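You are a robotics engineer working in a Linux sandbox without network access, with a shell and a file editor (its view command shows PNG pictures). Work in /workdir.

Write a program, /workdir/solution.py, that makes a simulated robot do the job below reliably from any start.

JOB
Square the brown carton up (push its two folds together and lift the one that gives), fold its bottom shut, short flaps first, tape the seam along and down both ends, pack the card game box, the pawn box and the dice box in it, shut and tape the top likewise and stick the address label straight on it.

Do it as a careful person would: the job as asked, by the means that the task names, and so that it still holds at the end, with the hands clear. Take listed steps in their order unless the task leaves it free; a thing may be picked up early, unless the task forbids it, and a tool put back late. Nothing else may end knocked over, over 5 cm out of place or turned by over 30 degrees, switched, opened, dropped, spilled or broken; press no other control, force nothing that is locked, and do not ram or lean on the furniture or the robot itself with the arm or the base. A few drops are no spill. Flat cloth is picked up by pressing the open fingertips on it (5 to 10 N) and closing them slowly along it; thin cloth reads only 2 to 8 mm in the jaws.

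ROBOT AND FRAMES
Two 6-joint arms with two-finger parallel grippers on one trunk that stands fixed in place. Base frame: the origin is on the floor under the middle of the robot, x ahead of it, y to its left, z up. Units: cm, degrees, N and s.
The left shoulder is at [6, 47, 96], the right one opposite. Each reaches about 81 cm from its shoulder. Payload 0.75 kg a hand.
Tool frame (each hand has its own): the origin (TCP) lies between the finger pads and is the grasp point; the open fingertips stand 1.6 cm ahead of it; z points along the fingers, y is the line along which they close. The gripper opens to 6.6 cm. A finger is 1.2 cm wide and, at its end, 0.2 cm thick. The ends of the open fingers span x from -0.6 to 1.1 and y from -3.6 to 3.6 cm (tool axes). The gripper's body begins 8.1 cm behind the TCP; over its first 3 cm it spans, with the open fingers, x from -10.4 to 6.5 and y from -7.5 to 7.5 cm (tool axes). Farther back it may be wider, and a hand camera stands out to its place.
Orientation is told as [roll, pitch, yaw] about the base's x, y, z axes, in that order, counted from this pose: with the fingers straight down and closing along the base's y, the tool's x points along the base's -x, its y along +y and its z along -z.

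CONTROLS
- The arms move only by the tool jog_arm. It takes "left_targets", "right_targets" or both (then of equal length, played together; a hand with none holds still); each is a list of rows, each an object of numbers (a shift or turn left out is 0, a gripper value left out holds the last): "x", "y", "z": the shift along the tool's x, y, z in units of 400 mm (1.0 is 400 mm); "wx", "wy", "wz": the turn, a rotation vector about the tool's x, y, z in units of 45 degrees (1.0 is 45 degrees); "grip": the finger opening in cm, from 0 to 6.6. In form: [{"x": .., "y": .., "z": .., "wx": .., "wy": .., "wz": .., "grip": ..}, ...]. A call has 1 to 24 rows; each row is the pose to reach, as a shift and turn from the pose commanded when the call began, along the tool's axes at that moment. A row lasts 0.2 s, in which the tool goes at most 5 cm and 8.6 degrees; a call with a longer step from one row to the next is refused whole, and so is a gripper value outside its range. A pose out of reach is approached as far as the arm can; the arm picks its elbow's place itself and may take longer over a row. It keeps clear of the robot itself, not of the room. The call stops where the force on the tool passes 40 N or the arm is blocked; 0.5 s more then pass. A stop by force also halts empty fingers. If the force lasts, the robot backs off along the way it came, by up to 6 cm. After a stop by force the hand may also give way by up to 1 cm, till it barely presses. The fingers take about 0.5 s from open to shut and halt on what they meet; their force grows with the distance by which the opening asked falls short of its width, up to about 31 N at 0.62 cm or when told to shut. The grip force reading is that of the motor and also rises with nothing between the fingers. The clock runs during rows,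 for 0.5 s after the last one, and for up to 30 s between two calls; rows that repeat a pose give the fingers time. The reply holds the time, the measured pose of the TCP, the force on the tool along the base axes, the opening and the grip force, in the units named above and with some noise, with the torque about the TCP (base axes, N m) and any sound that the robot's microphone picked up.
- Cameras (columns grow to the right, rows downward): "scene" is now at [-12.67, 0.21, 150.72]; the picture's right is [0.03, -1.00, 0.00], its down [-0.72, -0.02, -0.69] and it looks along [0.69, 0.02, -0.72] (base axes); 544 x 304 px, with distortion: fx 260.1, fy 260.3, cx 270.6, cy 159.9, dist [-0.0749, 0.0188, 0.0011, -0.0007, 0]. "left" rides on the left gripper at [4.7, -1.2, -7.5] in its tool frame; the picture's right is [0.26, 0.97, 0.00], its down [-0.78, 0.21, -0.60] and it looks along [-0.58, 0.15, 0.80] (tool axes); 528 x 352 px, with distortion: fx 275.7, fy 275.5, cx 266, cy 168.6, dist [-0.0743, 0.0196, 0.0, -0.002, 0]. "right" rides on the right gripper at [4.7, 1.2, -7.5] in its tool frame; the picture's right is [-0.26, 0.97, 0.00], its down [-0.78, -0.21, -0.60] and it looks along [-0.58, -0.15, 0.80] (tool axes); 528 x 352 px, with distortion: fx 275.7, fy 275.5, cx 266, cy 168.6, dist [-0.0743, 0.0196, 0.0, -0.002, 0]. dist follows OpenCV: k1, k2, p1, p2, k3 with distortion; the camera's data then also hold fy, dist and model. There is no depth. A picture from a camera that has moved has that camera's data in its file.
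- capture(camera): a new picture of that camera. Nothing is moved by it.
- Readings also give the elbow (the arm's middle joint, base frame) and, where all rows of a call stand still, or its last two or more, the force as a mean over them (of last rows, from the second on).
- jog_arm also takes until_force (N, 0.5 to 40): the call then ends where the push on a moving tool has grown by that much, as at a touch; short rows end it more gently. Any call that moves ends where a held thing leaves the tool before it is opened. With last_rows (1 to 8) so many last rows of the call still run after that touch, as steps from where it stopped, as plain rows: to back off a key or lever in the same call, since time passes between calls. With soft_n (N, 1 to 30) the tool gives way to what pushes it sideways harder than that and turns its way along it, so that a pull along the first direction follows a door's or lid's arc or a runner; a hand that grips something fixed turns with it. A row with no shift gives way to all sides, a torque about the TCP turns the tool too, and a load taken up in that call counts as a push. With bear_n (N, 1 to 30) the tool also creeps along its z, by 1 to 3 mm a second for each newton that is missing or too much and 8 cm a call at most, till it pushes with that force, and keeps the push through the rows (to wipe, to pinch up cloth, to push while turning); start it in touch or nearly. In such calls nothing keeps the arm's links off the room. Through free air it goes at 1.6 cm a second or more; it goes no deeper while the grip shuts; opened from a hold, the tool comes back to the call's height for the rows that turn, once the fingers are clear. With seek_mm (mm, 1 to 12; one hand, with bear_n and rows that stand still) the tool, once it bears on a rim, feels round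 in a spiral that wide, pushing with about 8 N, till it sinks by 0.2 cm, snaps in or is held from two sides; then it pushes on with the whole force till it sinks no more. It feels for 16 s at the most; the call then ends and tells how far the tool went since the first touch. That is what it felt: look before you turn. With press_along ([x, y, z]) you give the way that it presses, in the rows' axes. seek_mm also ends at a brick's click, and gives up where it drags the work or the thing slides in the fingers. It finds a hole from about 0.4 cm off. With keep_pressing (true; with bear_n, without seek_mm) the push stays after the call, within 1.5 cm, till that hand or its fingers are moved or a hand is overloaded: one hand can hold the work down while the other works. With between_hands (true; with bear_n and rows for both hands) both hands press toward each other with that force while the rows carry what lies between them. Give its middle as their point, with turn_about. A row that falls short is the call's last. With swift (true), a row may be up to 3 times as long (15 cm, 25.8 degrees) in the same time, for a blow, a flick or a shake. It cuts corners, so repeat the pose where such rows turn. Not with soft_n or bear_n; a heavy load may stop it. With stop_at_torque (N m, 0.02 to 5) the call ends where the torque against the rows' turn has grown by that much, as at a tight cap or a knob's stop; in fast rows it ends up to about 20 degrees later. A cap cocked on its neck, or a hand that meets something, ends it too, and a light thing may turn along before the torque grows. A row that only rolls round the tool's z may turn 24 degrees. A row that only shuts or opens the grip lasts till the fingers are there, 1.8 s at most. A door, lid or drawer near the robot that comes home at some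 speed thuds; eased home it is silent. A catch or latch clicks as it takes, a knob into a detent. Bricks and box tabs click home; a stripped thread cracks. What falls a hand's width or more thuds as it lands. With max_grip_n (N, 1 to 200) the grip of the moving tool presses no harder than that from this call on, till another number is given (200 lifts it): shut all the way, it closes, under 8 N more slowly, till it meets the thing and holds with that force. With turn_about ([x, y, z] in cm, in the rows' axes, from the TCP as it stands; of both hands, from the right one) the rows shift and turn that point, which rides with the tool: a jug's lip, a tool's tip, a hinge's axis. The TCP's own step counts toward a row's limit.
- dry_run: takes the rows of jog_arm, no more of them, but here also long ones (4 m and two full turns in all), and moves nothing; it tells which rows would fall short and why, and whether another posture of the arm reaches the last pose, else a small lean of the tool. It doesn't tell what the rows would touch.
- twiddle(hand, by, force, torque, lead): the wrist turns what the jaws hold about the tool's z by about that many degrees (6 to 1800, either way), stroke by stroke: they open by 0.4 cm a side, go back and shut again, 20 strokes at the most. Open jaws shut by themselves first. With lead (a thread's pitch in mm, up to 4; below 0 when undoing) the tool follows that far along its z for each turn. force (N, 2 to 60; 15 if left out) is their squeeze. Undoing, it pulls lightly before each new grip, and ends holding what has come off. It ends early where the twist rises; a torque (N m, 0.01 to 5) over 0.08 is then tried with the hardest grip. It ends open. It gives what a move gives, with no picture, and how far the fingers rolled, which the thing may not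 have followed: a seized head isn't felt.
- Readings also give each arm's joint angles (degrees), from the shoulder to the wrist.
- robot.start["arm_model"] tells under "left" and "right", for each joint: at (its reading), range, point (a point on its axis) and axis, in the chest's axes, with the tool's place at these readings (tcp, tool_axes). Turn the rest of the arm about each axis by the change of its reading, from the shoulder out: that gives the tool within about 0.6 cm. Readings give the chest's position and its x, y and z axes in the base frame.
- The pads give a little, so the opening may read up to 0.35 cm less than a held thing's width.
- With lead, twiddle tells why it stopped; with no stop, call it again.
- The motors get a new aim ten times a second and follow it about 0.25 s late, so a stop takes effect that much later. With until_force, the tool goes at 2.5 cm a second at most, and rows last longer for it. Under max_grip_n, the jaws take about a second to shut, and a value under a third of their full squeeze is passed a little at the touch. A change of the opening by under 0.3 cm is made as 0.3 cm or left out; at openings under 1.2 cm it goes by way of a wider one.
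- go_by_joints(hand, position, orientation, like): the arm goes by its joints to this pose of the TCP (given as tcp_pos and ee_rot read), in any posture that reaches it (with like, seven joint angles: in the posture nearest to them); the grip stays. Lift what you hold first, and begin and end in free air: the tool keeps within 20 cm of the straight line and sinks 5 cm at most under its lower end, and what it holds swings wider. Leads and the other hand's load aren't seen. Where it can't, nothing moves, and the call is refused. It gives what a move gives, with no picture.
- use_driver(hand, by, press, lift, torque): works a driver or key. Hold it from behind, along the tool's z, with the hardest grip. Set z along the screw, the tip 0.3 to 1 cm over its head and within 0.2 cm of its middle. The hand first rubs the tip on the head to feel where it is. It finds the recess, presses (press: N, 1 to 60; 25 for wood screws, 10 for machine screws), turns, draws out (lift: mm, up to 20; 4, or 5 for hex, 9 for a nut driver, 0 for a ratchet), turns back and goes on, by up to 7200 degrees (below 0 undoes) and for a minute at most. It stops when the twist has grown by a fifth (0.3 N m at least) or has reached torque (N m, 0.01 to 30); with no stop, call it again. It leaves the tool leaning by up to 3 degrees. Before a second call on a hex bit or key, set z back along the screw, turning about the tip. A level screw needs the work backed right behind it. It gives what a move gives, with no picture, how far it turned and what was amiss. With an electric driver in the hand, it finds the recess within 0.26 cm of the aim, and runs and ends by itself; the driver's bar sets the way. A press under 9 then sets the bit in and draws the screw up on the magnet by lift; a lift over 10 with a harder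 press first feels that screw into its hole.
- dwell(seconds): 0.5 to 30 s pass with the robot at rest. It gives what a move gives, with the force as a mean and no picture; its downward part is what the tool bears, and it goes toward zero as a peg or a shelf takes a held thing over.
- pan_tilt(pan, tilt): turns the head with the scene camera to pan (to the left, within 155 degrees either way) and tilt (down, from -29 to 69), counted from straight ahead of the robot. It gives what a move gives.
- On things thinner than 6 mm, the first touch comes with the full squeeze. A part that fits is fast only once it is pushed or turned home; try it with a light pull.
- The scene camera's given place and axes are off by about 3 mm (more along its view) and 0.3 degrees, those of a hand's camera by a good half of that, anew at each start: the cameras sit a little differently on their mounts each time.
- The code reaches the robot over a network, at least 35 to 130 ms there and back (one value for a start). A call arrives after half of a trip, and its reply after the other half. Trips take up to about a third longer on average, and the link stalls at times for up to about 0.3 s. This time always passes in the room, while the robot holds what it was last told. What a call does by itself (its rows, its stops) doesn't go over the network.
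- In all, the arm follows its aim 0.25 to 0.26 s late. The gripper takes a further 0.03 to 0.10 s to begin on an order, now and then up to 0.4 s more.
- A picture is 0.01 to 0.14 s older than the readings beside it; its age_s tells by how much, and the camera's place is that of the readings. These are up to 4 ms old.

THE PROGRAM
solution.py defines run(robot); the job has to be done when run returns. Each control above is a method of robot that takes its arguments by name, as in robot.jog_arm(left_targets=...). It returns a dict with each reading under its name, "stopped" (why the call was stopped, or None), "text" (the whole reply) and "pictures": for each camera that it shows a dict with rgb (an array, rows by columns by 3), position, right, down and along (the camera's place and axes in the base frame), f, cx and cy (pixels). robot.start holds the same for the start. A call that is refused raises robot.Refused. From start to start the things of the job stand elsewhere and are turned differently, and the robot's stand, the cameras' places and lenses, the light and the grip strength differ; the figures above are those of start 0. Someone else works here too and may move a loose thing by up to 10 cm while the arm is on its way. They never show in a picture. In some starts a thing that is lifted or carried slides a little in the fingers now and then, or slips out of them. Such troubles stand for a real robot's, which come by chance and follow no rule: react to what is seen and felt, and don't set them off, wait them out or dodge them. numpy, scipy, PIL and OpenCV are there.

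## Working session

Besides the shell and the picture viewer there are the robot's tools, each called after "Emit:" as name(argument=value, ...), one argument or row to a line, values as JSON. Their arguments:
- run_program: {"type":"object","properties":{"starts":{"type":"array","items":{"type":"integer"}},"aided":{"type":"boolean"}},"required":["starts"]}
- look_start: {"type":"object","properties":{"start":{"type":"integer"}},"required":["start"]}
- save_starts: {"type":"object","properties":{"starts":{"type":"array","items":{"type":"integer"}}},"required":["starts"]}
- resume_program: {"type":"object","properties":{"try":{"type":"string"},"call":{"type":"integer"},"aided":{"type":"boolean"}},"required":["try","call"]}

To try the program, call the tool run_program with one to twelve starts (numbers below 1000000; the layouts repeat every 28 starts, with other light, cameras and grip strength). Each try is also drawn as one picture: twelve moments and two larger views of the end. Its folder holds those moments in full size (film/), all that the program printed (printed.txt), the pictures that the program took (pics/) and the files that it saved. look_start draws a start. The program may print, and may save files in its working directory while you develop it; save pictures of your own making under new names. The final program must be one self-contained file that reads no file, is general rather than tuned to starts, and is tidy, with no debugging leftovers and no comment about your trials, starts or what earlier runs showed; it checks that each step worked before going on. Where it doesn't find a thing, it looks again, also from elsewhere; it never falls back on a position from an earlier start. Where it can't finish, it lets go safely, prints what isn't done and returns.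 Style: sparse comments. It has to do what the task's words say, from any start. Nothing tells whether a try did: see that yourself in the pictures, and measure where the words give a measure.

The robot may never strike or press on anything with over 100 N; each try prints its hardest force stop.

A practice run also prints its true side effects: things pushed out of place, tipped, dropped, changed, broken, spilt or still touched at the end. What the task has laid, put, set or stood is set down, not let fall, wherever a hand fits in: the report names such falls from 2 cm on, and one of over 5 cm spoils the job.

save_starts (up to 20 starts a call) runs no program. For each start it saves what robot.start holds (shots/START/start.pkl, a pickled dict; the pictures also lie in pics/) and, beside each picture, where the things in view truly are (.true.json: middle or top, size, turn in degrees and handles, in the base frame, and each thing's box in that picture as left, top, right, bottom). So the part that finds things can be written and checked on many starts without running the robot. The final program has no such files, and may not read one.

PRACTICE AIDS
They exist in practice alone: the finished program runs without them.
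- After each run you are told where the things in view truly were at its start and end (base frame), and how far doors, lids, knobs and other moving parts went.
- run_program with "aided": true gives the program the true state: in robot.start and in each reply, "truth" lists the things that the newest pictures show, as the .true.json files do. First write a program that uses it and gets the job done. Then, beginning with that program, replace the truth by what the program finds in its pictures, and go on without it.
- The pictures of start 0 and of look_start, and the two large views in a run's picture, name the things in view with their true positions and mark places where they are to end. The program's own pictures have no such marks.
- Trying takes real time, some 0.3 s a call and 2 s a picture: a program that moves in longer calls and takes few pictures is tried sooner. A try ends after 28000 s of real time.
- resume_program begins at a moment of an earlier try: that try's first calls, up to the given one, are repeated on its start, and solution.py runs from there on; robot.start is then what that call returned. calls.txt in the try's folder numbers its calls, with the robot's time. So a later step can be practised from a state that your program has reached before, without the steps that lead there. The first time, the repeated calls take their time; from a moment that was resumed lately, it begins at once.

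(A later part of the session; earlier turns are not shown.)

Emit:
run_program(
  starts=[68,69,70,71,72,73,74,75,84,85,86,66],
  aided=true,
)

```text
start 68: the program ran to its end; ended at 992 s after 598 calls; force stops 0; side effects: swap label is still touched; picture: runs/089_start68/film.png
truly, at the start (base frame, cm): brown carton middle [49.2, -1.8, 76.1], turned -100.0 degrees; card game box middle [39.0, 18.5, 77.0], turned 134.0 degrees; brown carton inside top [44.8, -1.1, 84.2], turned -100.0 degrees; pawn box middle [62.6, 11.6, 77.4], turned 72.0 degrees; dice box middle [42.9, 33.7, 76.9], turned 110.0 degrees; address label middle [64.7, 23.4, 83.4], turned -100.0 degrees; brown carton back bottom flap middle [37.4, -16.0, 77.0], turned to 0.0 degrees (shut 90.0, open 0.0); brown carton front bottom flap middle [40.2, -0.3, 76.1], turned to 0.0 degrees (shut 90.0, open 0.0); brown carton left bottom flap middle [41.1, 2.6, 76.7], turned to 0.0 degrees (shut 90.0, open 0.0); brown carton back wall middle [46.4, -17.6, 77.0], turned to 178.0 degrees (shut 90.0, open 0.0); packing board middle [49.8, -10.0, 75.4], turned -100.0 degrees; brown carton left wall middle [49.7, 1.1, 76.7], turned to 2.0 degrees (shut 90.0, open 0.0); brown carton back top flap middle [55.4, -19.1, 77.0], turned to 0.0 degrees (shut 90.0, open 0.0); brown carton front top flap middle [58.2, -3.4, 76.1], turned to 0.0 degrees (shut 90.0, open 0.0); brown carton left top flap middle [58.3, -0.4, 76.7], turned to 0.0 degrees (shut 90.0, open 0.0); label feeder middle [67.3, 22.9, 79.6], turned -100.0 degrees
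truly, at the end (base frame, cm): brown carton middle [37.7, -22.2, 81.1], turned 152.0 degrees; address label middle [65.5, 23.5, 92.8], turned -95.0 degrees; label feeder middle [67.3, 22.9, 79.6], turned -100.0 degrees; mug middle [90.6, 19.6, 79.8], turned 79.0 degrees; teaspoon middle [90.2, 6.6, 75.7], turned 90.0 degrees; blue tape gun middle [45.7, -41.1, 78.8], turned -1.0 degrees; brown carton back top flap middle [44.1, -11.6, 86.2], turned to 90.4 degrees (shut 90.0, open 0.0); packing board middle [49.8, -10.1, 75.4], turned -100.0 degrees; brown carton front top flap middle [39.6, -18.6, 86.2], turned to 90.4 degrees (shut 90.0, open 0.0)
truly, parts that move: brown carton back bottom flap turns from 90 (shut) to 0 (open) degrees: 0 at the start, -2.4 to 90.5 on the way, 90.1 at the end; brown carton front bottom flap turns from 90 (shut) to 0 (open) degrees: 0 at the start, 0 to 90.4 on the way, 90 at the end; brown carton left bottom flap turns from 90 (shut) to 0 (open) degrees: 0 at the start, 0 to 158.8 on the way, 89.8 at the end; brown carton back wall turns from 90 (shut) to 0 (open) degrees: 178 at the start, 45 to 178 on the way, 88 at the end; brown carton left wall turns from 90 (shut) to 0 (open) degrees: 2 at the start, 2 to 135 on the way, 92.1 at the end; brown carton back top flap turns from 90 (shut) to 0 (open) degrees: 0 at the start, -1.5 to 90.4 on the way, 90.4 at the end; brown carton front top flap turns from 90 (shut) to 0 (open) degrees: 0 at the start, -4.1 to 90.5 on the way, 90.4 at the end; brown carton left top flap turns from 90 (shut) to 0 (open) degrees: 0 at the start, 0 to 155.7 on the way, 94.6 at the end

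start 69: the program ran to its end; ended at 1069 s after 646 calls; force stops 0; side effects: none; picture: runs/089_start69/film.png
truly, at the start (base frame, cm): card game box middle [38.4, 13.9, 77.0], turned -151.0 degrees; brown carton inside top [43.1, -5.4, 84.2], turned -101.0 degrees; pawn box middle [51.8, 14.3, 77.4], turned -88.0 degrees; dice box middle [43.5, 24.8, 76.9], turned 152.0 degrees; address label middle [63.3, 18.8, 83.4], turned -101.0 degrees; brown carton front bottom flap middle [38.5, -4.6, 76.1], turned to 0.0 degrees (shut 90.0, open 0.0); brown carton left bottom flap middle [39.4, -1.7, 76.7], turned to 0.0 degrees (shut 90.0, open 0.0); brown carton back bottom flap middle [35.5, -20.3, 77.0], turned to 0.0 degrees (shut 90.0, open 0.0); brown carton left wall middle [48.0, -3.3, 76.7], turned to 2.0 degrees (shut 90.0, open 0.0); brown carton back wall middle [44.5, -22.0, 77.0], turned to 178.0 degrees (shut 90.0, open 0.0); packing board middle [47.9, -14.5, 75.4], turned -101.0 degrees; brown carton left top flap middle [56.6, -4.9, 76.7], turned to 0.0 degrees (shut 90.0, open 0.0); brown carton front top flap middle [56.4, -7.9, 76.1], turned to 0.0 degrees (shut 90.0, open 0.0); brown carton back top flap middle [53.5, -23.6, 77.0], turned to 0.0 degrees (shut 90.0, open 0.0); blue tape gun middle [41.6, -45.4, 78.8], turned -1.0 degrees
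truly, at the end (base frame, cm): brown carton middle [37.3, -19.8, 81.1], turned 143.0 degrees; address label middle [44.7, -10.2, 86.4], turned -126.0 degrees; blue tape gun middle [42.6, -45.1, 78.8], turned 5.0 degrees
truly, parts that move: brown carton front bottom flap turns from 90 (shut) to 0 (open) degrees: 0 at the start, 0 to 90.5 on the way, 90.1 at the end; brown carton left bottom flap turns from 90 (shut) to 0 (open) degrees: 0 at the start, 0 to 156.6 on the way, 89.8 at the end; brown carton back bottom flap turns from 90 (shut) to 0 (open) degrees: 0 at the start, -2.3 to 90.4 on the way, 90.1 at the end; brown carton left wall turns from 90 (shut) to 0 (open) degrees: 2 at the start, 2 to 135 on the way, 92.1 at the end; brown carton back wall turns from 90 (shut) to 0 (open) degrees: 178 at the start, 45 to 178 on the way, 87.9 at the end; brown carton left top flap turns from 90 (shut) to 0 (open) degrees: 0 at the start, 0 to 155.6 on the way, 93.8 at the end; brown carton front top flap turns from 90 (shut) to 0 (open) degrees: 0 at the start, -4.7 to 90.4 on the way, 90.3 at the end; brown carton back top flap turns from 90 (shut) to 0 (open) degrees: 0 at the start, -2.3 to 90.4 on the way, 90.4 at the end

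start 70: the program ran to its end; ended at 940 s after 556 calls; force stops 0; side effects: none; picture: runs/089_start70/film.png
truly, at the start (base frame, cm): card game box middle [38.0, 4.1, 77.0], turned -23.0 degrees; brown carton inside top [42.5, -14.4, 84.2], turned -97.0 degrees; pawn box middle [54.1, 0.4, 77.4], turned 136.0 degrees; dice box middle [32.2, 16.8, 76.9], turned 32.0 degrees; address label middle [58.3, 11.8, 83.4], turned -97.0 degrees; brown carton left bottom flap middle [38.6, -10.9, 76.7], turned to 0.0 degrees (shut 90.0, open 0.0); brown carton front bottom flap middle [37.8, -13.8, 76.1], turned to 0.0 degrees (shut 90.0, open 0.0); label feeder middle [60.8, 11.5, 79.6], turned -97.0 degrees; brown carton left wall middle [47.2, -11.9, 76.7], turned to 2.0 degrees (shut 90.0, open 0.0); brown carton back bottom flap middle [35.9, -29.7, 77.0], turned to 0.0 degrees (shut 90.0, open 0.0); packing board middle [45.1, -22.4, 75.4], turned -97.0 degrees; brown carton left top flap middle [55.9, -13.0, 76.7], turned to 0.0 degrees (shut 90.0, open 0.0); brown carton back wall middle [45.0, -30.8, 77.0], turned to 178.0 degrees (shut 90.0, open 0.0); brown carton front top flap middle [56.0, -16.0, 76.1], turned to 0.0 degrees (shut 90.0, open 0.0)
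truly, at the end (base frame, cm): brown carton middle [38.0, -20.2, 81.1], turned 148.0 degrees; address label middle [44.4, -10.1, 86.4], turned -121.0 degrees; blue tape gun middle [41.6, -54.0, 78.8], turned 2.0 degrees; brown carton front top flap middle [40.2, -16.7, 86.2], turned to 90.3 degrees (shut 90.0, open 0.0)
truly, parts that move: brown carton left bottom flap turns from 90 (shut) to 0 (open) degrees: 0 at the start, 0 to 158.3 on the way, 89.8 at the end; brown carton front bottom flap turns from 90 (shut) to 0 (open) degrees: 0 at the start, 0 to 90.5 on the way, 90 at the end; brown carton left wall turns from 90 (shut) to 0 (open) degrees: 2 at the start, 2 to 135 on the way, 92.1 at the end; brown carton back bottom flap turns from 90 (shut) to 0 (open) degrees: 0 at the start, -2.5 to 90.4 on the way, 90 at the end; brown carton left top flap turns from 90 (shut) to 0 (open) degrees: 0 at the start, 0 to 158.7 on the way, 96.4 at the end; brown carton back wall turns from 90 (shut) to 0 (open) degrees: 178 at the start, 45 to 178 on the way, 87.9 at the end; brown carton front top flap turns from 90 (shut) to 0 (open) degrees: 0 at the start, -4.3 to 90.5 on the way, 90.3 at the end; brown carton back top flap turns from 90 (shut) to 0 (open) degrees: 0 at the start, -2.3 to 90.5 on the way, 90.4 at the end

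start 71: the program ran to its end; ended at 933 s after 550 calls; force stops 0; side effects: none; picture: runs/089_start71/film.png
truly, at the start (base frame, cm): card game box middle [30.9, 13.9, 77.0], turned -77.0 degrees; brown carton inside top [39.8, -2.3, 84.2], turned -80.0 degrees; pawn box middle [39.7, 26.7, 77.4], turned -65.0 degrees; dice box middle [28.3, 30.5, 76.9], turned 56.0 degrees; address label middle [50.4, 27.4, 83.4], turned -80.0 degrees; label feeder middle [52.9, 27.9, 79.6], turned -80.0 degrees; brown carton left bottom flap middle [35.1, -0.1, 76.7], turned to 0.0 degrees (shut 90.0, open 0.0); brown carton front bottom flap middle [35.2, -3.1, 76.1], turned to 0.0 degrees (shut 90.0, open 0.0); brown carton back bottom flap middle [37.9, -18.9, 77.0], turned to 0.0 degrees (shut 90.0, open 0.0); brown carton left wall middle [43.7, 1.4, 76.7], turned to 2.0 degrees (shut 90.0, open 0.0); brown carton back wall middle [46.9, -17.3, 77.0], turned to 178.0 degrees (shut 90.0, open 0.0); packing board middle [47.5, -9.1, 75.4], turned -80.0 degrees; brown carton left top flap middle [52.3, 2.9, 76.7], turned to 0.0 degrees (shut 90.0, open 0.0); mug middle [75.3, 33.8, 79.8], turned 99.0 degrees; brown carton front top flap middle [53.2, 0.0, 76.1], turned to 0.0 degrees (shut 90.0, open 0.0); brown carton back top flap middle [55.9, -15.8, 77.0], turned to 0.0 degrees (shut 90.0, open 0.0)
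truly, at the end (base frame, cm): brown carton middle [38.1, -21.8, 81.1], turned 150.0 degrees; dice box middle [41.3, -15.9, 80.4], turned 58.0 degrees; address label middle [50.4, 27.4, 83.4], turned -80.0 degrees; brown carton right top flap middle [36.2, -11.4, 85.3], turned to 96.7 degrees (shut 90.0, open 0.0); brown carton back top flap middle [45.2, -10.8, 88.6], turned to 53.4 degrees (shut 90.0, open 0.0); brown carton front top flap middle [39.7, -19.0, 88.6], turned to 53.5 degrees (shut 90.0, open 0.0); brown carton right wall middle [32.8, -9.2, 81.1], turned to 92.0 degrees (shut 90.0, open 0.0); brown carton left top flap middle [48.7, -18.4, 85.4], turned to 95.9 degrees (shut 90.0, open 0.0); brown carton front bottom flap middle [40.1, -18.3, 76.1], turned to 90.0 degrees (shut 90.0, open 0.0); packing board middle [47.5, -9.1, 75.4], turned -80.0 degrees; brown carton left bottom flap middle [48.7, -18.4, 76.4], turned to 89.7 degrees (shut 90.0, open 0.0); blue tape gun middle [65.6, -1.3, 78.5], turned -88.0 degrees; carton leaflet middle [81.5, -10.8, 88.3], turned -78.0 degrees; label feeder middle [52.9, 27.9, 79.6], turned -80.0 degrees
truly, parts that move: brown carton left bottom flap turns from 90 (shut) to 0 (open) degrees: 0 at the start, 0 to 158.4 on the way, 89.7 at the end; brown carton front bottom flap turns from 90 (shut) to 0 (open) degrees: 0 at the start, 0 to 90.4 on the way, 90 at the end; brown carton back bottom flap turns from 90 (shut) to 0 (open) degrees: 0 at the start, -2.4 to 90.5 on the way, 90 at the end; brown carton left wall turns from 90 (shut) to 0 (open) degrees: 2 at the start, 2 to 135 on the way, 92 at the end; brown carton back wall turns from 90 (shut) to 0 (open) degrees: 178 at the start, 45 to 178 on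 the way, 88 at the end; brown carton left top flap turns from 90 (shut) to 0 (open) degrees: 0 at the start, 0 to 158 on the way, 95.9 at the end; brown carton front top flap turns from 90 (shut) to 0 (open) degrees: 0 at the start, -4.5 to 90.5 on the way, 53.5 at the end; brown carton back top flap turns from 90 (shut) to 0 (open) degrees: 0 at the start, -1.9 to 90.5 on the way, 53.4 at the end

start 72: the program ran to its end; ended at 963 s after 569 calls; force stops 0; side effects: none; picture: runs/089_start72/film.png
truly, at the start (base frame, cm): brown carton middle [46.7, -4.0, 76.1], turned -85.0 degrees; card game box middle [30.7, 20.9, 77.0], turned -25.0 degrees; brown carton inside top [42.3, -4.4, 84.2], turned -85.0 degrees; pawn box middle [44.0, 22.4, 77.4], turned -165.0 degrees; dice box middle [35.4, 32.2, 76.7], turned 123.0 degrees; address label middle [55.2, 24.3, 83.4], turned -85.0 degrees; brown carton front bottom flap middle [37.6, -4.8, 76.1], turned to 0.0 degrees (shut 90.0, open 0.0); brown carton left bottom flap middle [37.7, -1.8, 76.7], turned to 0.0 degrees (shut 90.0, open 0.0); brown carton back bottom flap middle [39.0, -20.8, 77.0], turned to 0.0 degrees (shut 90.0, open 0.0); brown carton left wall middle [46.4, -1.0, 76.7], turned to 2.0 degrees (shut 90.0, open 0.0); packing board middle [49.4, -11.8, 75.4], turned -85.0 degrees; brown carton back wall middle [48.1, -20.0, 77.0], turned to 178.0 degrees (shut 90.0, open 0.0); brown carton left top flap middle [55.1, -0.3, 76.7], turned to 0.0 degrees (shut 90.0, open 0.0); brown carton front top flap middle [55.8, -3.2, 76.1], turned to 0.0 degrees (shut 90.0, open 0.0); brown carton back top flap middle [57.2, -19.1, 77.0], turned to 0.0 degrees (shut 90.0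, open 0.0); label feeder middle [57.8, 24.6, 79.6], turned -85.0 degrees
truly, at the end (base frame, cm): brown carton middle [37.3, -20.9, 81.1], turned 147.0 degrees; address label middle [44.0, -10.8, 86.4], turned -122.0 degrees; blue tape gun middle [52.2, -43.2, 78.8], turned 15.0 degrees; brown carton front top flap middle [39.5, -17.4, 86.2], turned to 90.3 degrees (shut 90.0, open 0.0)
truly, parts that move: brown carton front bottom flap turns from 90 (shut) to 0 (open) degrees: 0 at the start, 0 to 90.4 on the way, 90 at the end; brown carton left bottom flap turns from 90 (shut) to 0 (open) degrees: 0 at the start, 0 to 155.6 on the way, 89.8 at the end; brown carton back bottom flap turns from 90 (shut) to 0 (open) degrees: 0 at the start, -2.5 to 90.4 on the way, 90.1 at the end; brown carton left wall turns from 90 (shut) to 0 (open) degrees: 2 at the start, 2 to 135 on the way, 92.1 at the end; brown carton back wall turns from 90 (shut) to 0 (open) degrees: 178 at the start, 45 to 178 on the way, 87.9 at the end; brown carton left top flap turns from 90 (shut) to 0 (open) degrees: 0 at the start, 0 to 155.6 on the way, 94.5 at the end; brown carton front top flap turns from 90 (shut) to 0 (open) degrees: 0 at the start, -4.4 to 90.4 on the way, 90.3 at the end; brown carton back top flap turns from 90 (shut) to 0 (open) degrees: 0 at the start, -2 to 90.4 on the way, 90.4 at the end

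start 73: the program ran to its end; ended at 1004 s after 598 calls; force stops 0; side effects: none; picture: runs/089_start73/film.png
truly, at the start (base frame, cm): brown carton middle [44.6, -8.8, 76.1], turned -84.0 degrees; card game box middle [34.2, 7.5, 77.0], turned 129.0 degrees; brown carton inside top [40.1, -9.3, 84.2], turned -84.0 degrees; pawn box middle [44.9, 8.9, 77.4], turned -167.0 degrees; dice box middle [29.0, 18.1, 76.9], turned 44.0 degrees; address label middle [52.7, 19.7, 83.4], turned -84.0 degrees; brown carton front bottom flap middle [35.5, -9.7, 76.1], turned to 0.0 degrees (shut 90.0, open 0.0); brown carton left bottom flap middle [35.6, -6.7, 76.7], turned to 0.0 degrees (shut 90.0, open 0.0); brown carton back bottom flap middle [37.1, -25.6, 77.0], turned to 0.0 degrees (shut 90.0, open 0.0); brown carton left wall middle [44.3, -5.8, 76.7], turned to 2.0 degrees (shut 90.0, open 0.0); brown carton back wall middle [46.2, -24.7, 77.0], turned to 178.0 degrees (shut 90.0, open 0.0); packing board middle [47.4, -16.6, 75.4], turned -84.0 degrees; brown carton left top flap middle [53.0, -4.9, 76.7], turned to 0.0 degrees (shut 90.0, open 0.0); brown carton front top flap middle [53.6, -7.9, 76.1], turned to 0.0 degrees (shut 90.0, open 0.0); brown carton back top flap middle [55.3, -23.8, 77.0], turned to 0.0 degrees (shut 90.0, open 0.0); label feeder middle [55.3, 19.9, 79.6], turned -84.0 degrees
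truly, at the end (base frame, cm): brown carton middle [36.7, -20.1, 81.1], turned 148.0 degrees; address label middle [43.2, -10.3, 86.4], turned -122.0 degrees; blue tape gun middle [51.3, -47.8, 78.8], turned 16.0 degrees; brown carton front top flap middle [38.9, -16.6, 86.2], turned to 90.3 degrees (shut 90.0, open 0.0)
truly, parts that move: brown carton front bottom flap turns from 90 (shut) to 0 (open) degrees: 0 at the start, -0.6 to 90.4 on the way, 90.1 at the end; brown carton left bottom flap turns from 90 (shut) to 0 (open) degrees: 0 at the start, 0 to 157.9 on the way, 89.8 at the end; brown carton back bottom flap turns from 90 (shut) to 0 (open) degrees: 0 at the start, -2.3 to 90.5 on the way, 90 at the end; brown carton left wall turns from 90 (shut) to 0 (open) degrees: 2 at the start, 2 to 135 on the way, 92 at the end; brown carton back wall turns from 90 (shut) to 0 (open) degrees: 178 at the start, 45 to 178 on the way, 87.9 at the end; brown carton left top flap turns from 90 (shut) to 0 (open) degrees: 0 at the start, 0 to 157.3 on the way, 95.6 at the end; brown carton front top flap turns from 90 (shut) to 0 (open) degrees: 0 at the start, -4.8 to 90.4 on the way, 90.3 at the end; brown carton back top flap turns from 90 (shut) to 0 (open) degrees: 0 at the start, -1.3 to 90.5 on the way, 90.4 at the end

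start 74: the program ran to its end; ended at 1045 s after 592 calls; force stops 0; side effects: none; picture: runs/089_start74/film.png
truly, at the start (base frame, cm): card game box middle [42.5, 4.5, 77.0], turned -122.0 degrees; brown carton inside top [45.3, -15.1, 84.2], turned -98.0 degrees; pawn box middle [53.1, 19.2, 77.4], turned 13.0 degrees; dice box middle [40.4, 19.2, 76.9], turned -101.0 degrees; address label middle [64.5, 9.9, 83.4], turned -98.0 degrees; brown carton front bottom flap middle [40.7, -14.4, 76.1], turned to 0.0 degrees (shut 90.0, open 0.0); brown carton left bottom flap middle [41.5, -11.5, 76.7], turned to 0.0 degrees (shut 90.0, open 0.0); brown carton back bottom flap middle [38.4, -30.2, 77.0], turned to 0.0 degrees (shut 90.0, open 0.0); brown carton left wall middle [50.1, -12.7, 76.7], turned to 2.0 degrees (shut 90.0, open 0.0); brown carton back wall middle [47.4, -31.5, 77.0], turned to 178.0 degrees (shut 90.0, open 0.0); packing board middle [50.5, -23.9, 75.4], turned -98.0 degrees; brown carton left top flap middle [58.8, -14.0, 76.7], turned to 0.0 degrees (shut 90.0, open 0.0); brown carton front top flap middle [58.7, -17.0, 76.1], turned to 0.0 degrees (shut 90.0, open 0.0); brown carton back top flap middle [56.4, -32.8, 77.0], turned to 0.0 degrees (shut 90.0, open 0.0)
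truly, at the end (base frame, cm): brown carton middle [37.9, -20.2, 81.2], turned 150.0 degrees; address label middle [44.1, -9.9, 86.4], turned -119.0 degrees; blue tape gun middle [46.6, -55.4, 78.8], turned -2.0 degrees
truly, parts that move: brown carton front bottom flap turns from 90 (shut) to 0 (open) degrees: 0 at the start, 0 to 90.4 on the way, 90 at the end; brown carton left bottom flap turns from 90 (shut) to 0 (open) degrees: 0 at the start, 0 to 157.6 on the way, 89.7 at the end; brown carton back bottom flap turns from 90 (shut) to 0 (open) degrees: 0 at the start, -2.6 to 90.4 on the way, 90 at the end; brown carton left wall turns from 90 (shut) to 0 (open) degrees: 2 at the start, 2 to 135 on the way, 92 at the end; brown carton back wall turns from 90 (shut) to 0 (open) degrees: 178 at the start, 45 to 178 on the way, 88 at the end; brown carton left top flap turns from 90 (shut) to 0 (open) degrees: 0 at the start, 0 to 155.4 on the way, 94.3 at the end; brown carton front top flap turns from 90 (shut) to 0 (open) degrees: 0 at the start, -4.6 to 90.5 on the way, 90.3 at the end; brown carton back top flap turns from 90 (shut) to 0 (open) degrees: 0 at the start, -1.5 to 90.4 on the way, 90.4 at the end

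start 75: the program ran to its end; ended at 1042 s after 640 calls; force stops 0; side effects: none; picture: runs/089_start75/film.png
truly, at the start (base frame, cm): brown carton middle [48.1, -0.5, 76.1], turned -91.0 degrees; card game box middle [37.9, 17.2, 77.0], turned -88.0 degrees; brown carton inside top [43.6, -0.4, 84.2], turned -91.0 degrees; pawn box middle [49.5, 28.3, 77.4], turned -63.0 degrees; dice box middle [35.3, 30.3, 76.9], turned 22.0 degrees; address label middle [59.6, 26.7, 83.4], turned -91.0 degrees; brown carton front bottom flap middle [38.9, -0.3, 76.1], turned to 0.0 degrees (shut 90.0, open 0.0); brown carton left bottom flap middle [39.4, 2.7, 76.7], turned to 0.0 degrees (shut 90.0, open 0.0); brown carton back bottom flap middle [38.6, -16.3, 77.0], turned to 0.0 degrees (shut 90.0, open 0.0); brown carton left wall middle [48.1, 2.5, 76.7], turned to 2.0 degrees (shut 90.0, open 0.0); brown carton back wall middle [47.7, -16.5, 77.0], turned to 178.0 degrees (shut 90.0, open 0.0); packing board middle [49.9, -8.6, 75.4], turned -91.0 degrees; brown carton left top flap middle [56.9, 2.3, 76.7], turned to 0.0 degrees (shut 90.0, open 0.0); brown carton front top flap middle [57.2, -0.7, 76.1], turned to 0.0 degrees (shut 90.0, open 0.0); brown carton back top flap middle [56.9, -16.7, 77.0], turned to 0.0 degrees (shut 90.0, open 0.0); label feeder middle [62.2, 26.7, 79.6], turned -91.0 degrees
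truly, at the end (base frame, cm): brown carton middle [38.6, -19.3, 81.1], turned 147.0 degrees; address label middle [45.2, -9.0, 86.4], turned -123.0 degrees; blue tape gun middle [51.3, -39.7, 78.8], turned 5.0 degrees
truly, parts that move: brown carton front bottom flap turns from 90 (shut) to 0 (open) degrees: 0 at the start, 0 to 90.4 on the way, 90 at the end; brown carton left bottom flap turns from 90 (shut) to 0 (open) degrees: 0 at the start, 0 to 158.9 on the way, 89.8 at the end; brown carton back bottom flap turns from 90 (shut) to 0 (open) degrees: 0 at the start, -2.4 to 90.4 on the way, 90.1 at the end; brown carton left wall turns from 90 (shut) to 0 (open) degrees: 2 at the start, 2 to 135 on the way, 92 at the end; brown carton back wall turns from 90 (shut) to 0 (open) degrees: 178 at the start, 45 to 178 on the way, 88 at the end; brown carton left top flap turns from 90 (shut) to 0 (open) degrees: 0 at the start, 0 to 156.7 on the way, 95.2 at the end; brown carton front top flap turns from 90 (shut) to 0 (open) degrees: 0 at the start, -4.5 to 90.5 on the way, 90.3 at the end; brown carton back top flap turns from 90 (shut) to 0 (open) degrees: 0 at the start, -2.3 to 90.4 on the way, 90.4 at the end

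start 84: the program ran to its end; ended at 982 s after 581 calls; force stops 0; side effects: none; picture: runs/089_start84/film.png
truly, at the start (base frame, cm): brown carton middle [46.4, -9.3, 76.1], turned -97.0 degrees; card game box middle [38.0, 9.3, 77.0], turned -94.0 degrees; brown carton inside top [42.0, -8.8, 84.2], turned -97.0 degrees; pawn box middle [53.7, 5.5, 77.4], turned -16.0 degrees; dice box middle [33.9, 17.3, 76.9], turned -115.0 degrees; address label middle [60.5, 16.8, 83.4], turned -97.0 degrees; brown carton front bottom flap middle [37.4, -8.3, 76.1], turned to 0.0 degrees (shut 90.0, open 0.0); brown carton left bottom flap middle [38.1, -5.3, 76.7], turned to 0.0 degrees (shut 90.0, open 0.0); brown carton back bottom flap middle [35.6, -24.2, 77.0], turned to 0.0 degrees (shut 90.0, open 0.0); label feeder middle [63.1, 16.5, 79.6], turned -97.0 degrees; brown carton left wall middle [46.8, -6.3, 76.7], turned to 2.0 degrees (shut 90.0, open 0.0); brown carton back wall middle [44.6, -25.2, 77.0], turned to 178.0 degrees (shut 90.0, open 0.0); packing board middle [47.5, -17.5, 75.4], turned -97.0 degrees; brown carton left top flap middle [55.5, -7.3, 76.7], turned to 0.0 degrees (shut 90.0, open 0.0); brown carton front top flap middle [55.5, -10.4, 76.1], turned to 0.0 degrees (shut 90.0, open 0.0); brown carton back top flap middle [53.7, -26.2, 77.0], turned to 0.0 degrees (shut 90.0, open 0.0)
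truly, at the end (base frame, cm): brown carton middle [38.2, -20.1, 81.1], turned 147.0 degrees; address label middle [45.1, -10.0, 86.4], turned -123.0 degrees; blue tape gun middle [44.0, -48.6, 78.8], turned 5.0 degrees; brown carton front top flap middle [40.5, -16.7, 86.2], turned to 90.3 degrees (shut 90.0, open 0.0)
truly, parts that move: brown carton front bottom flap turns from 90 (shut) to 0 (open) degrees: 0 at the start, 0 to 90.4 on the way, 90.1 at the end; brown carton left bottom flap turns from 90 (shut) to 0 (open) degrees: 0 at the start, 0 to 158.5 on the way, 89.8 at the end; brown carton back bottom flap turns from 90 (shut) to 0 (open) degrees: 0 at the start, -2.6 to 90.4 on the way, 90.1 at the end; brown carton left wall turns from 90 (shut) to 0 (open) degrees: 2 at the start, 2 to 135 on the way, 92.1 at the end; brown carton back wall turns from 90 (shut) to 0 (open) degrees: 178 at the start, 45 to 178 on the way, 87.9 at the end; brown carton left top flap turns from 90 (shut) to 0 (open) degrees: 0 at the start, 0 to 156.9 on the way, 95.2 at the end; brown carton front top flap turns from 90 (shut) to 0 (open) degrees: 0 at the start, -4.6 to 90.5 on the way, 90.3 at the end; brown carton back top flap turns from 90 (shut) to 0 (open) degrees: 0 at the start, -1.5 to 90.4 on the way, 90.4 at the end

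start 85: the program ran to its end; ended at 943 s after 553 calls; force stops 0; side effects: none; picture: runs/089_start85/film.png
truly, at the start (base frame, cm): card game box middle [38.9, 5.6, 77.0], turned -77.0 degrees; brown carton inside top [44.1, -12.8, 84.2], turned -104.0 degrees; pawn box middle [52.5, 20.9, 77.4], turned 122.0 degrees; dice box middle [47.3, 14.3, 76.9], turned -101.0 degrees; address label middle [65.8, 10.1, 83.4], turned -104.0 degrees; brown carton left bottom flap middle [40.7, -8.8, 76.7], turned to 0.0 degrees (shut 90.0, open 0.0); brown carton front bottom flap middle [39.6, -11.6, 76.1], turned to 0.0 degrees (shut 90.0, open 0.0); brown carton back bottom flap middle [35.7, -27.1, 77.0], turned to 0.0 degrees (shut 90.0, open 0.0); brown carton left wall middle [49.2, -10.9, 76.7], turned to 2.0 degrees (shut 90.0, open 0.0); brown carton back wall middle [44.5, -29.4, 77.0], turned to 178.0 degrees (shut 90.0, open 0.0); packing board middle [48.4, -22.1, 75.4], turned -104.0 degrees; brown carton left top flap middle [57.7, -13.1, 76.7], turned to 0.0 degrees (shut 90.0, open 0.0)
truly, at the end (base frame, cm): brown carton middle [38.1, -20.4, 81.1], turned 150.0 degrees; address label middle [44.2, -10.5, 86.4], turned -120.0 degrees; blue tape gun middle [40.6, -52.7, 78.8], turned -3.0 degrees
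truly, parts that move: brown carton left bottom flap turns from 90 (shut) to 0 (open) degrees: 0 at the start, 0 to 158.5 on the way, 89.8 at the end; brown carton front bottom flap turns from 90 (shut) to 0 (open) degrees: 0 at the start, 0 to 90.4 on the way, 90.1 at the end; brown carton back bottom flap turns from 90 (shut) to 0 (open) degrees: 0 at the start, -2.4 to 90.4 on the way, 90.1 at the end; brown carton left wall turns from 90 (shut) to 0 (open) degrees: 2 at the start, 2 to 135 on the way, 92.1 at the end; brown carton back wall turns from 90 (shut) to 0 (open) degrees: 178 at the start, 45 to 178 on the way, 87.9 at the end; brown carton left top flap turns from 90 (shut) to 0 (open) degrees: 0 at the start, 0 to 156.7 on the way, 95.1 at the end; brown carton back top flap turns from 90 (shut) to 0 (open) degrees: 0 at the start, -1.7 to 90.4 on the way, 90.4 at the end; brown carton front top flap turns from 90 (shut) to 0 (open) degrees: 0 at the start, -4.7 to 90.5 on the way, 90.3 at the end

start 86: the program ran to its end; ended at 972 s after 575 calls; force stops 0; side effects: none; picture: runs/089_start86/film.png
truly, at the start (base frame, cm): brown carton middle [48.9, 2.4, 76.1], turned -75.0 degrees; card game box middle [34.2, 16.6, 77.0], turned -72.0 degrees; brown carton inside top [44.6, 1.2, 84.2], turned -75.0 degrees; pawn box middle [45.4, 19.5, 77.4], turned -72.0 degrees; dice box middle [30.3, 25.0, 76.9], turned 99.0 degrees; address label middle [52.4, 31.8, 83.4], turned -75.0 degrees; brown carton left bottom flap middle [39.7, 3.0, 76.7], turned to 0.0 degrees (shut 90.0, open 0.0); brown carton front bottom flap middle [40.1, 0.0, 76.1], turned to 0.0 degrees (shut 90.0, open 0.0); brown carton left wall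 middle [48.1, 5.3, 76.7], turned to 2.0 degrees (shut 90.0, open 0.0); brown carton back bottom flap middle [44.2, -15.4, 77.0], turned to 0.0 degrees (shut 90.0, open 0.0); packing board middle [52.9, -4.9, 75.4], turned -75.0 degrees; label feeder middle [55.0, 32.4, 79.6], turned -75.0 degrees; brown carton back wall middle [53.0, -13.1, 77.0], turned to 178.0 degrees (shut 90.0, open 0.0); brown carton left top flap middle [56.6, 7.5, 76.7], turned to 0.0 degrees (shut 90.0, open 0.0); brown carton front top flap middle [57.7, 4.7, 76.1], turned to 0.0 degrees (shut 90.0, open 0.0); brown carton back top flap middle [61.8, -10.7, 77.0], turned to 0.0 degrees (shut 90.0, open 0.0)
truly, at the end (base frame, cm): brown carton middle [40.1, -20.4, 81.1], turned 146.0 degrees; address label middle [47.1, -10.6, 86.4], turned -124.0 degrees
truly, parts that move: brown carton left bottom flap turns from 90 (shut) to 0 (open) degrees: 0 at the start, 0 to 158.3 on the way, 89.7 at the end; brown carton front bottom flap turns from 90 (shut) to 0 (open) degrees: 0 at the start, 0 to 90.5 on the way, 90 at the end; brown carton left wall turns from 90 (shut) to 0 (open) degrees: 2 at the start, 2 to 135 on the way, 92.1 at the end; brown carton back bottom flap turns from 90 (shut) to 0 (open) degrees: 0 at the start, -2.5 to 90.4 on the way, 90 at the end; brown carton back wall turns from 90 (shut) to 0 (open) degrees: 178 at the start, 45 to 178 on the way, 87.9 at the end; brown carton left top flap turns from 90 (shut) to 0 (open) degrees: 0 at the start, 0 to 156.2 on the way, 94.7 at the end; brown carton front top flap turns from 90 (shut) to 0 (open) degrees: 0 at the start, -5.3 to 90.5 on the way, 90.4 at the end; brown carton back top flap turns from 90 (shut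) to 0 (open) degrees: 0 at the start, -1.5 to 90.4 on the way, 90.4 at the end

start 66: the program ran to its end; ended at 942 s after 565 calls; force stops 0; side effects: none; picture: runs/089_start66/film.png
truly, at the start (base frame, cm): brown carton middle [46.4, -7.9, 76.1], turned -79.0 degrees; card game box middle [32.8, 7.2, 77.0], turned -76.0 degrees; brown carton inside top [42.0, -8.8, 84.2], turned -79.0 degrees; pawn box middle [47.2, 8.3, 77.4], turned -99.0 degrees; dice box middle [30.6, 15.5, 76.9], turned 88.0 degrees; address label middle [52.0, 21.1, 83.4], turned -79.0 degrees; brown carton left bottom flap middle [37.3, -6.7, 76.7], turned to 0.0 degrees (shut 90.0, open 0.0); brown carton front bottom flap middle [37.5, -9.7, 76.1], turned to 0.0 degrees (shut 90.0, open 0.0); brown carton left wall middle [45.9, -5.0, 76.7], turned to 2.0 degrees (shut 90.0, open 0.0); brown carton back bottom flap middle [40.5, -25.4, 77.0], turned to 0.0 degrees (shut 90.0, open 0.0); packing board middle [49.9, -15.4, 75.4], turned -79.0 degrees; brown carton back wall middle [49.5, -23.6, 77.0], turned to 178.0 degrees (shut 90.0, open 0.0); brown carton left top flap middle [54.4, -3.3, 76.7], turned to 0.0 degrees (shut 90.0, open 0.0); label feeder middle [54.5, 21.6, 79.6], turned -79.0 degrees; brown carton front top flap middle [55.4, -6.2, 76.1], turned to 0.0 degrees (shut 90.0, open 0.0); brown carton back top flap middle [58.4, -21.9, 77.0], turned to 0.0 degrees (shut 90.0, open 0.0)
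truly, at the end (base frame, cm): brown carton middle [38.6, -19.8, 81.1], turned 147.0 degrees; address label middle [45.0, -9.7, 86.4], turned -123.0 degrees
truly, parts that move: brown carton left bottom flap turns from 90 (shut) to 0 (open) degrees: 0 at the start, 0 to 159.2 on the way, 89.8 at the end; brown carton front bottom flap turns from 90 (shut) to 0 (open) degrees: 0 at the start, 0 to 90.5 on the way, 90.1 at the end; brown carton left wall turns from 90 (shut) to 0 (open) degrees: 2 at the start, 2 to 135 on the way, 92.1 at the end; brown carton back bottom flap turns from 90 (shut) to 0 (open) degrees: 0 at the start, -2.5 to 90.5 on the way, 90.1 at the end; brown carton back wall turns from 90 (shut) to 0 (open) degrees: 178 at the start, 45 to 178 on the way, 87.9 at the end; brown carton left top flap turns from 90 (shut) to 0 (open) degrees: 0 at the start, 0 to 157.2 on the way, 95.4 at the end; brown carton front top flap turns from 90 (shut) to 0 (open) degrees: 0 at the start, -4.8 to 90.5 on the way, 90.3 at the end; brown carton back top flap turns from 90 (shut) to 0 (open) degrees: 0 at the start, -1.4 to 90.4 on the way, 90.4 at the end
```

```bash
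cd /workdir && ./lqq 089 2>&1 | cut -c1-220 | head -70; ./knocks 089 2>&1 | cut -c1-200 | head -30
```

```text
runs/089_start66
[18] see tape gun q0.93 err [0.1 0.5] 1 (old)
[123] see tape gun q0.91 err [0.1 0.6] 1 
[127] see tape gun q0.88 err [0.1 0.8] 2 
[173] near f5.4 y-0.9 (-12.6,-1.3,-1.1) (-12.7,-0.9,-1.4)R (-12.6,-0.7,-4.1)R
[434] see tape gun q0.84 err [0.1 0.5] 1 
[561] ALL DONE
runs/089_start68
[18] see pawn box q0.99 err [0.5 0.2] 0 
[523] PRINT the label is still on its feeder; trying again
[548] PRINT the label is still on its feeder; trying again
[573] PRINT the label is still on its feeder; trying again
[598] Traceback (most recent call last):
@run @experiment @insist @stick_label @peel_label <run_path>.Failed: the label is still on its feeder
runs/089_start69
[18] see label q1.00 err [0.8 0.5] 0 
[18] see card game box q0.99 err [0.2 0.5] -1 
[18] see pawn box q0.99 err [0.5 0.5] -2 
[18] see dice box q0.99 err [0.3 0.6] -2 
[250] PRINT the card game box slipped out of the fingers; trying again
[259] inside 0
[261] inside 0
[534] PRINT the label is still on its feeder; trying again
[559] PRINT the label is still on its feeder; trying again
[641] ALL DONE
runs/089_start70
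[18] see pawn box q0.98 err [0.5 0.1] -3 
[76] crease 2.03 1.9
[259] pawn box relay right [34 3 75.9] 85.0 [0 -30 -0] [-0.5 0 2.29]
[269] see pawn box NONE q-0.11
[269] PRINT the pawn box has moved; trying again
[276] see pawn box q0.94 err [0.4 0] -4 
[551] ALL DONE
runs/089_start71
[461] PRINT the tape gun slipped out of the fingers; trying again
[485] see tape gun NONE q0.00
[486] see tape gun NONE q0.00
[488] see tape gun NONE q0.00
[490] see tape gun NONE q0.00
[492] PRINT the tape gun was not found; trying again
[514] see tape gun NONE q0.00
[515] see tape gun NONE q0.00
[517] see tape gun NONE q0.00
[519] see tape gun NONE q0.00
[521] PRINT the tape gun was not found; trying again
[543] see tape gun NONE q0.00
[544] see tape gun NONE q0.00
[546] see tape gun NONE q0.00
[548] see tape gun NONE q0.00
[550] Traceback (most recent call last):
@run @experiment @close_end @insist @seal @take_gun @tidy_gun @find <run_path>.Failed: the tape gun was not found
runs/089_start72
[18] see pawn box q0.96 err [0.5 0.3] -1 
[565] ALL DONE
runs/089_start73
[18] see tape gun q0.96 err [0.1 -0.6] -1 
[188] near f5.4 y1.3 (-14.0,0.2,3.0)R (-12.7,0.7,-0.8)R (-12.9,0.8,-1.0) (-12.9,0.2,-3.7)R
[449] see tape gun q0.91 err [0.3 0.5] 2 
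[482] far f4.8 y0.6 (-14.4,0.1,-4.2)R (-18.6,0.3,3.4)S (12.3,-1.1,-4.5)R (12.4,-0.9,-4.3) (12.2,-1.2,-1.9) (12.1,-1.1,-1.4) (12.3,-2.0,-1.4) (12.2,-2.0,-4.7) (12.0,-2.2,-
[505] near f5.4 y1.3 (-13.0,-0.0,-1.4) (-12.9,-0.5,-1.7)R (-12.9,-0.5,-4.9)R
[591] ALL DONE
runs/089_start74
[86] crease 2.05 1.7
[245] PRINT the card game box has moved; trying again
[459] see tape gun q0.91 err [0.4 0.6] 2 
[462] see tape gun q0.89 err [0.4 0.5] 2 
[585] ALL DONE
runs/089_start75
[18] see pawn box q0.90 err [0.2 0.1] -8 
[250] PRINT the card game box has moved; trying again
089_start71 gun 41.2 108.0
089_start75 gun 2.7 4.0
089_start86 23 pawn box [0. 0.4 0. ] set_up insist square_up
```

```bash
cd /workdir && wc -l src/*.py && ./lg 089_start68 | tail -60 | cut -c1-220
```

```text
   203 src/10_geom.py
   439 src/20_arm.py
    93 src/30_board.py
   110 src/35_sight.py
    74 src/40_carton.py
   122 src/45_tape.py
   268 src/50_station.py
   710 src/60_steps.py
   188 src/90_dev.py
  2207 total
[377] see [43.4 -20.1 81.2] yaw -90.8 th 91.7 [0 0 0 0] q0.97 err [0.1 -0.2] -1.0 th-0 [0 0 2 1]
[379] see [43.4 -20.2 81.2] yaw -90.3 th 92.4 [0 0 0 0] q0.86 err [0.2 -0.3] -0.6 th+0 [0 0 2 1]
[381] r tip [35 -20 91.6] miss [0.1 0.2 0.8 -0.2 0 -0.1] F [1.1 0.6 3.1] w 0.22
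[387] see [42.9 -14.1 81.2] yaw -60.6 th 92.4 [0 0 0 0] q0.90 err [0.2 -0.1] -0.6 th+0 [0 0 1 -0]
[390] see [42.7 -13.9 81.2] yaw -60.0 th 91.7 [0 0 0 0] q0.86 err [-0 0.1] 0.1 th-0 [0 0 1 -0]
[395] see [42.5 -14.1 81.2] yaw -59.4 th 92.4 [35 35 0 0] q0.77 err [-0.2 -0] 0.6 th+0 [2 2 1 -0]
[397] C [42.5 -13.9 81.2] yaw -60.2 th 92.1 [54 47 -1 0]
[404] see [42.5 -13.9 81.2] yaw -59.3 th 92.4 [66 63 0 0] q0.96 err [-0 -0.2] 0.7 th+0 [0 0 1 -0]
[406] see [42.5 -14 81.2] yaw -59.6 th 92.4 [66 63 0 0] q0.96 err [-0.1 -0.1] 0.5 th+0 [0 0 1 -0]
[409] crease 2.07 4.1
[413] see [42.1 -13.5 81.2] yaw -58.9 th 92.4 [94 63 0 0] q0.96 err [-0.1 -0.1] 1.0 th+0 [-1 0 1 -0]
[415] see [41.9 -13.5 81.2] yaw -59.3 th 92.4 [94 63 0 0] q0.90 err [-0.2 -0] 0.4 th+0 [-1 0 1 -0]
[418] crease 2.04 3.8
[422] see [42.3 -13.9 81.2] yaw -59.1 th 92.4 [94 94 0 0] q0.95 err [-0.1 -0.1] 0.6 th+0 [-1 -1 1 -0]
[424] see [42.1 -13.9 81.2] yaw -59.5 th 92.4 [94 94 0 0] q0.90 err [-0.2 -0] 0.1 th+0 [-1 -1 1 -0]
[426] r tip [35.1 -18.1 91.6] miss [-0.1 -0.2 0.1 -0.2 0 -0] F [1.1 1.2 3.9] w 0.22
[432] see [42.9 -14.5 81.2] yaw -32.0 th 91.8 [94 94 0 0] q0.95 
[435] see [42.9 -14.5 81.2] yaw -32.0 th 91.8 [94 94 0 0] q0.95 err [-0 -0.2] 0.1 th-0 [-1 -1 1 -0]
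[440] see [42.8 -14.7 81.2] yaw -30.8 th 92.1 [94 94 27 36] q0.93 err [-0 -0.1] 0.2 th+0 [-1 -1 -1 2]
[444] see [42.2 -14.9 81.2] yaw -29.7 th 92.4 [94 94 90 90] q0.88 err [-0.3 -0.1] -0.7 th+0 [-1 -1 2 -0]
[447] l tip [38.2 -11.8 86.9] miss [0.4 -0.3 0.1 0.5 0.5 0.2] F [4.4 -5.4 9] w 6.59
[449] see [42.6 -15.1 81.2] yaw -28.5 th 92.4 [94 94 90 90] q0.84 err [-0.1 -0.1] 0.2 th+0 [-1 -1 -0 -0]
[450] gun (0, 0)
[453] see tape gun q0.92 err [0.1 -0.2] 0 
[453] gun (0, 0)
[457] see tape gun q0.92 err [0.2 0] 0 
[459] r tip [41 -42.6 76.9] miss [-0.2 0.3 0.9 -0.2 0 -0.2] F [0.1 0.7 0.4] w 2.18
[463] G roller [-0.1 0.1 0.3] turn [-2 0 0] 2.18
[471] far f4.8 sk5 sl0.0 y-0.3 (-19.1,0.9,2.5)S (12.6,0.0,-4.9) (12.5,0.9,-4.8)R (12.5,0.8,-2.1)R
[486] top f4.8 sk0 sl0.5 y0.0 (9.1,0.6,1.5)R (9.1,0.6,1.5) (8.6,0.0,1.5) (6.4,0.1,1.5)R (3.7,0.5,1.4)R (0.8,0.4,1.5)R (-1.8,0.5,1.4)R (-4.3,0.5,1.4)R (-7.0,0.3,1.4)R (-8.6,0.1,1.4)R
[495] near f5.4 sk0 sl-0.1 y0.4 (-12.8,0.7,-1.2) (-12.7,0.5,-1.4)R (-12.8,0.5,-4.3)R
[498] SOUND heard: snap
[500] G roller [0.4 -1.3 -0.4] turn [0 2 -4] 2.26
[510] see [42.7 -15.1 81.2] yaw -28.0 th 91.8 [94 94 90 90] q0.96 
[515] see label q0.92 err [0.2 0] 0 
[520] l tip [61.6 24.3 84.3] miss [-0.1 -0.9 0.1 0.4 -0.1 0.7] F [-12 4.4 11.9] w 0.0
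[522] L [66.0, 23.2, 92.9] -100.0 38 [7.6, 11.4, 0.0] in tool [-0.06 1.08 5.68] ['address label', 'label feeder']
[523] PRINT the label is still on its feeder; trying again
[523] at stick_label peel_label
[536] see [42.6 -15.1 81.2] yaw -28.1 th 92.2 [94 94 90 90] q0.97 
[537] see label q0.99 err [-0 0.2] 1 
[540] see label q0.88 err [-0.4 0] 1 
[545] l tip [58.9 25 83.8] miss [-0.1 -0.3 0.1 0.3 0.2 0.2] F [0 0.1 1.9] w 0.0
[547] L [63.8, 23.6, 93.3] -101.0 28 [7.6, 11.4, 0.0] in tool [0.26 0.22 6.06] ['address label', 'label feeder']
[548] PRINT the label is still on its feeder; trying again
[548] at stick_label peel_label
[561] see [42.6 -15.1 81.2] yaw -28.1 th 92.4 [94 94 90 90] q0.97 
[562] see label q1.00 err [0.3 0.2] 0 
[565] see label q0.89 err [0.1 0] 0 
[570] l tip [60.6 24.5 83.7] miss [0.1 -0.5 0.2 0 0.1 0.1] F [-13.7 5.6 10.7] w 0.26
[572] L [65.4, 23.5, 92.7] -96.0 39 [7.6, 11.4, 0.0] in tool [0.13 1.01 5.91] ['address label', 'label feeder']
[573] PRINT the label is still on its feeder; trying again
[573] at stick_label peel_label
[586] see [42.6 -15.1 81.2] yaw -28.0 th 92.4 [94 94 90 90] q0.96 
[590] see label q0.89 err [0.2 -0] 0 
[595] l tip [60.9 24.2 84.4] miss [-0 -0.9 0.3 0.2 -0.1 0.7] F [-12.8 5.9 12.9] w 0.0
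[597] L [65.5, 23.5, 92.8] -95.0 39 [7.6, 11.4, 0.0] in tool [-0.03 1.05 5.87] ['address label', 'label feeder']
[598] Traceback (most recent call last):
@run @experiment @insist @stick_label @peel_label <run_path>.Failed: the label is still on its feeder
[598] real time 2004.98
```

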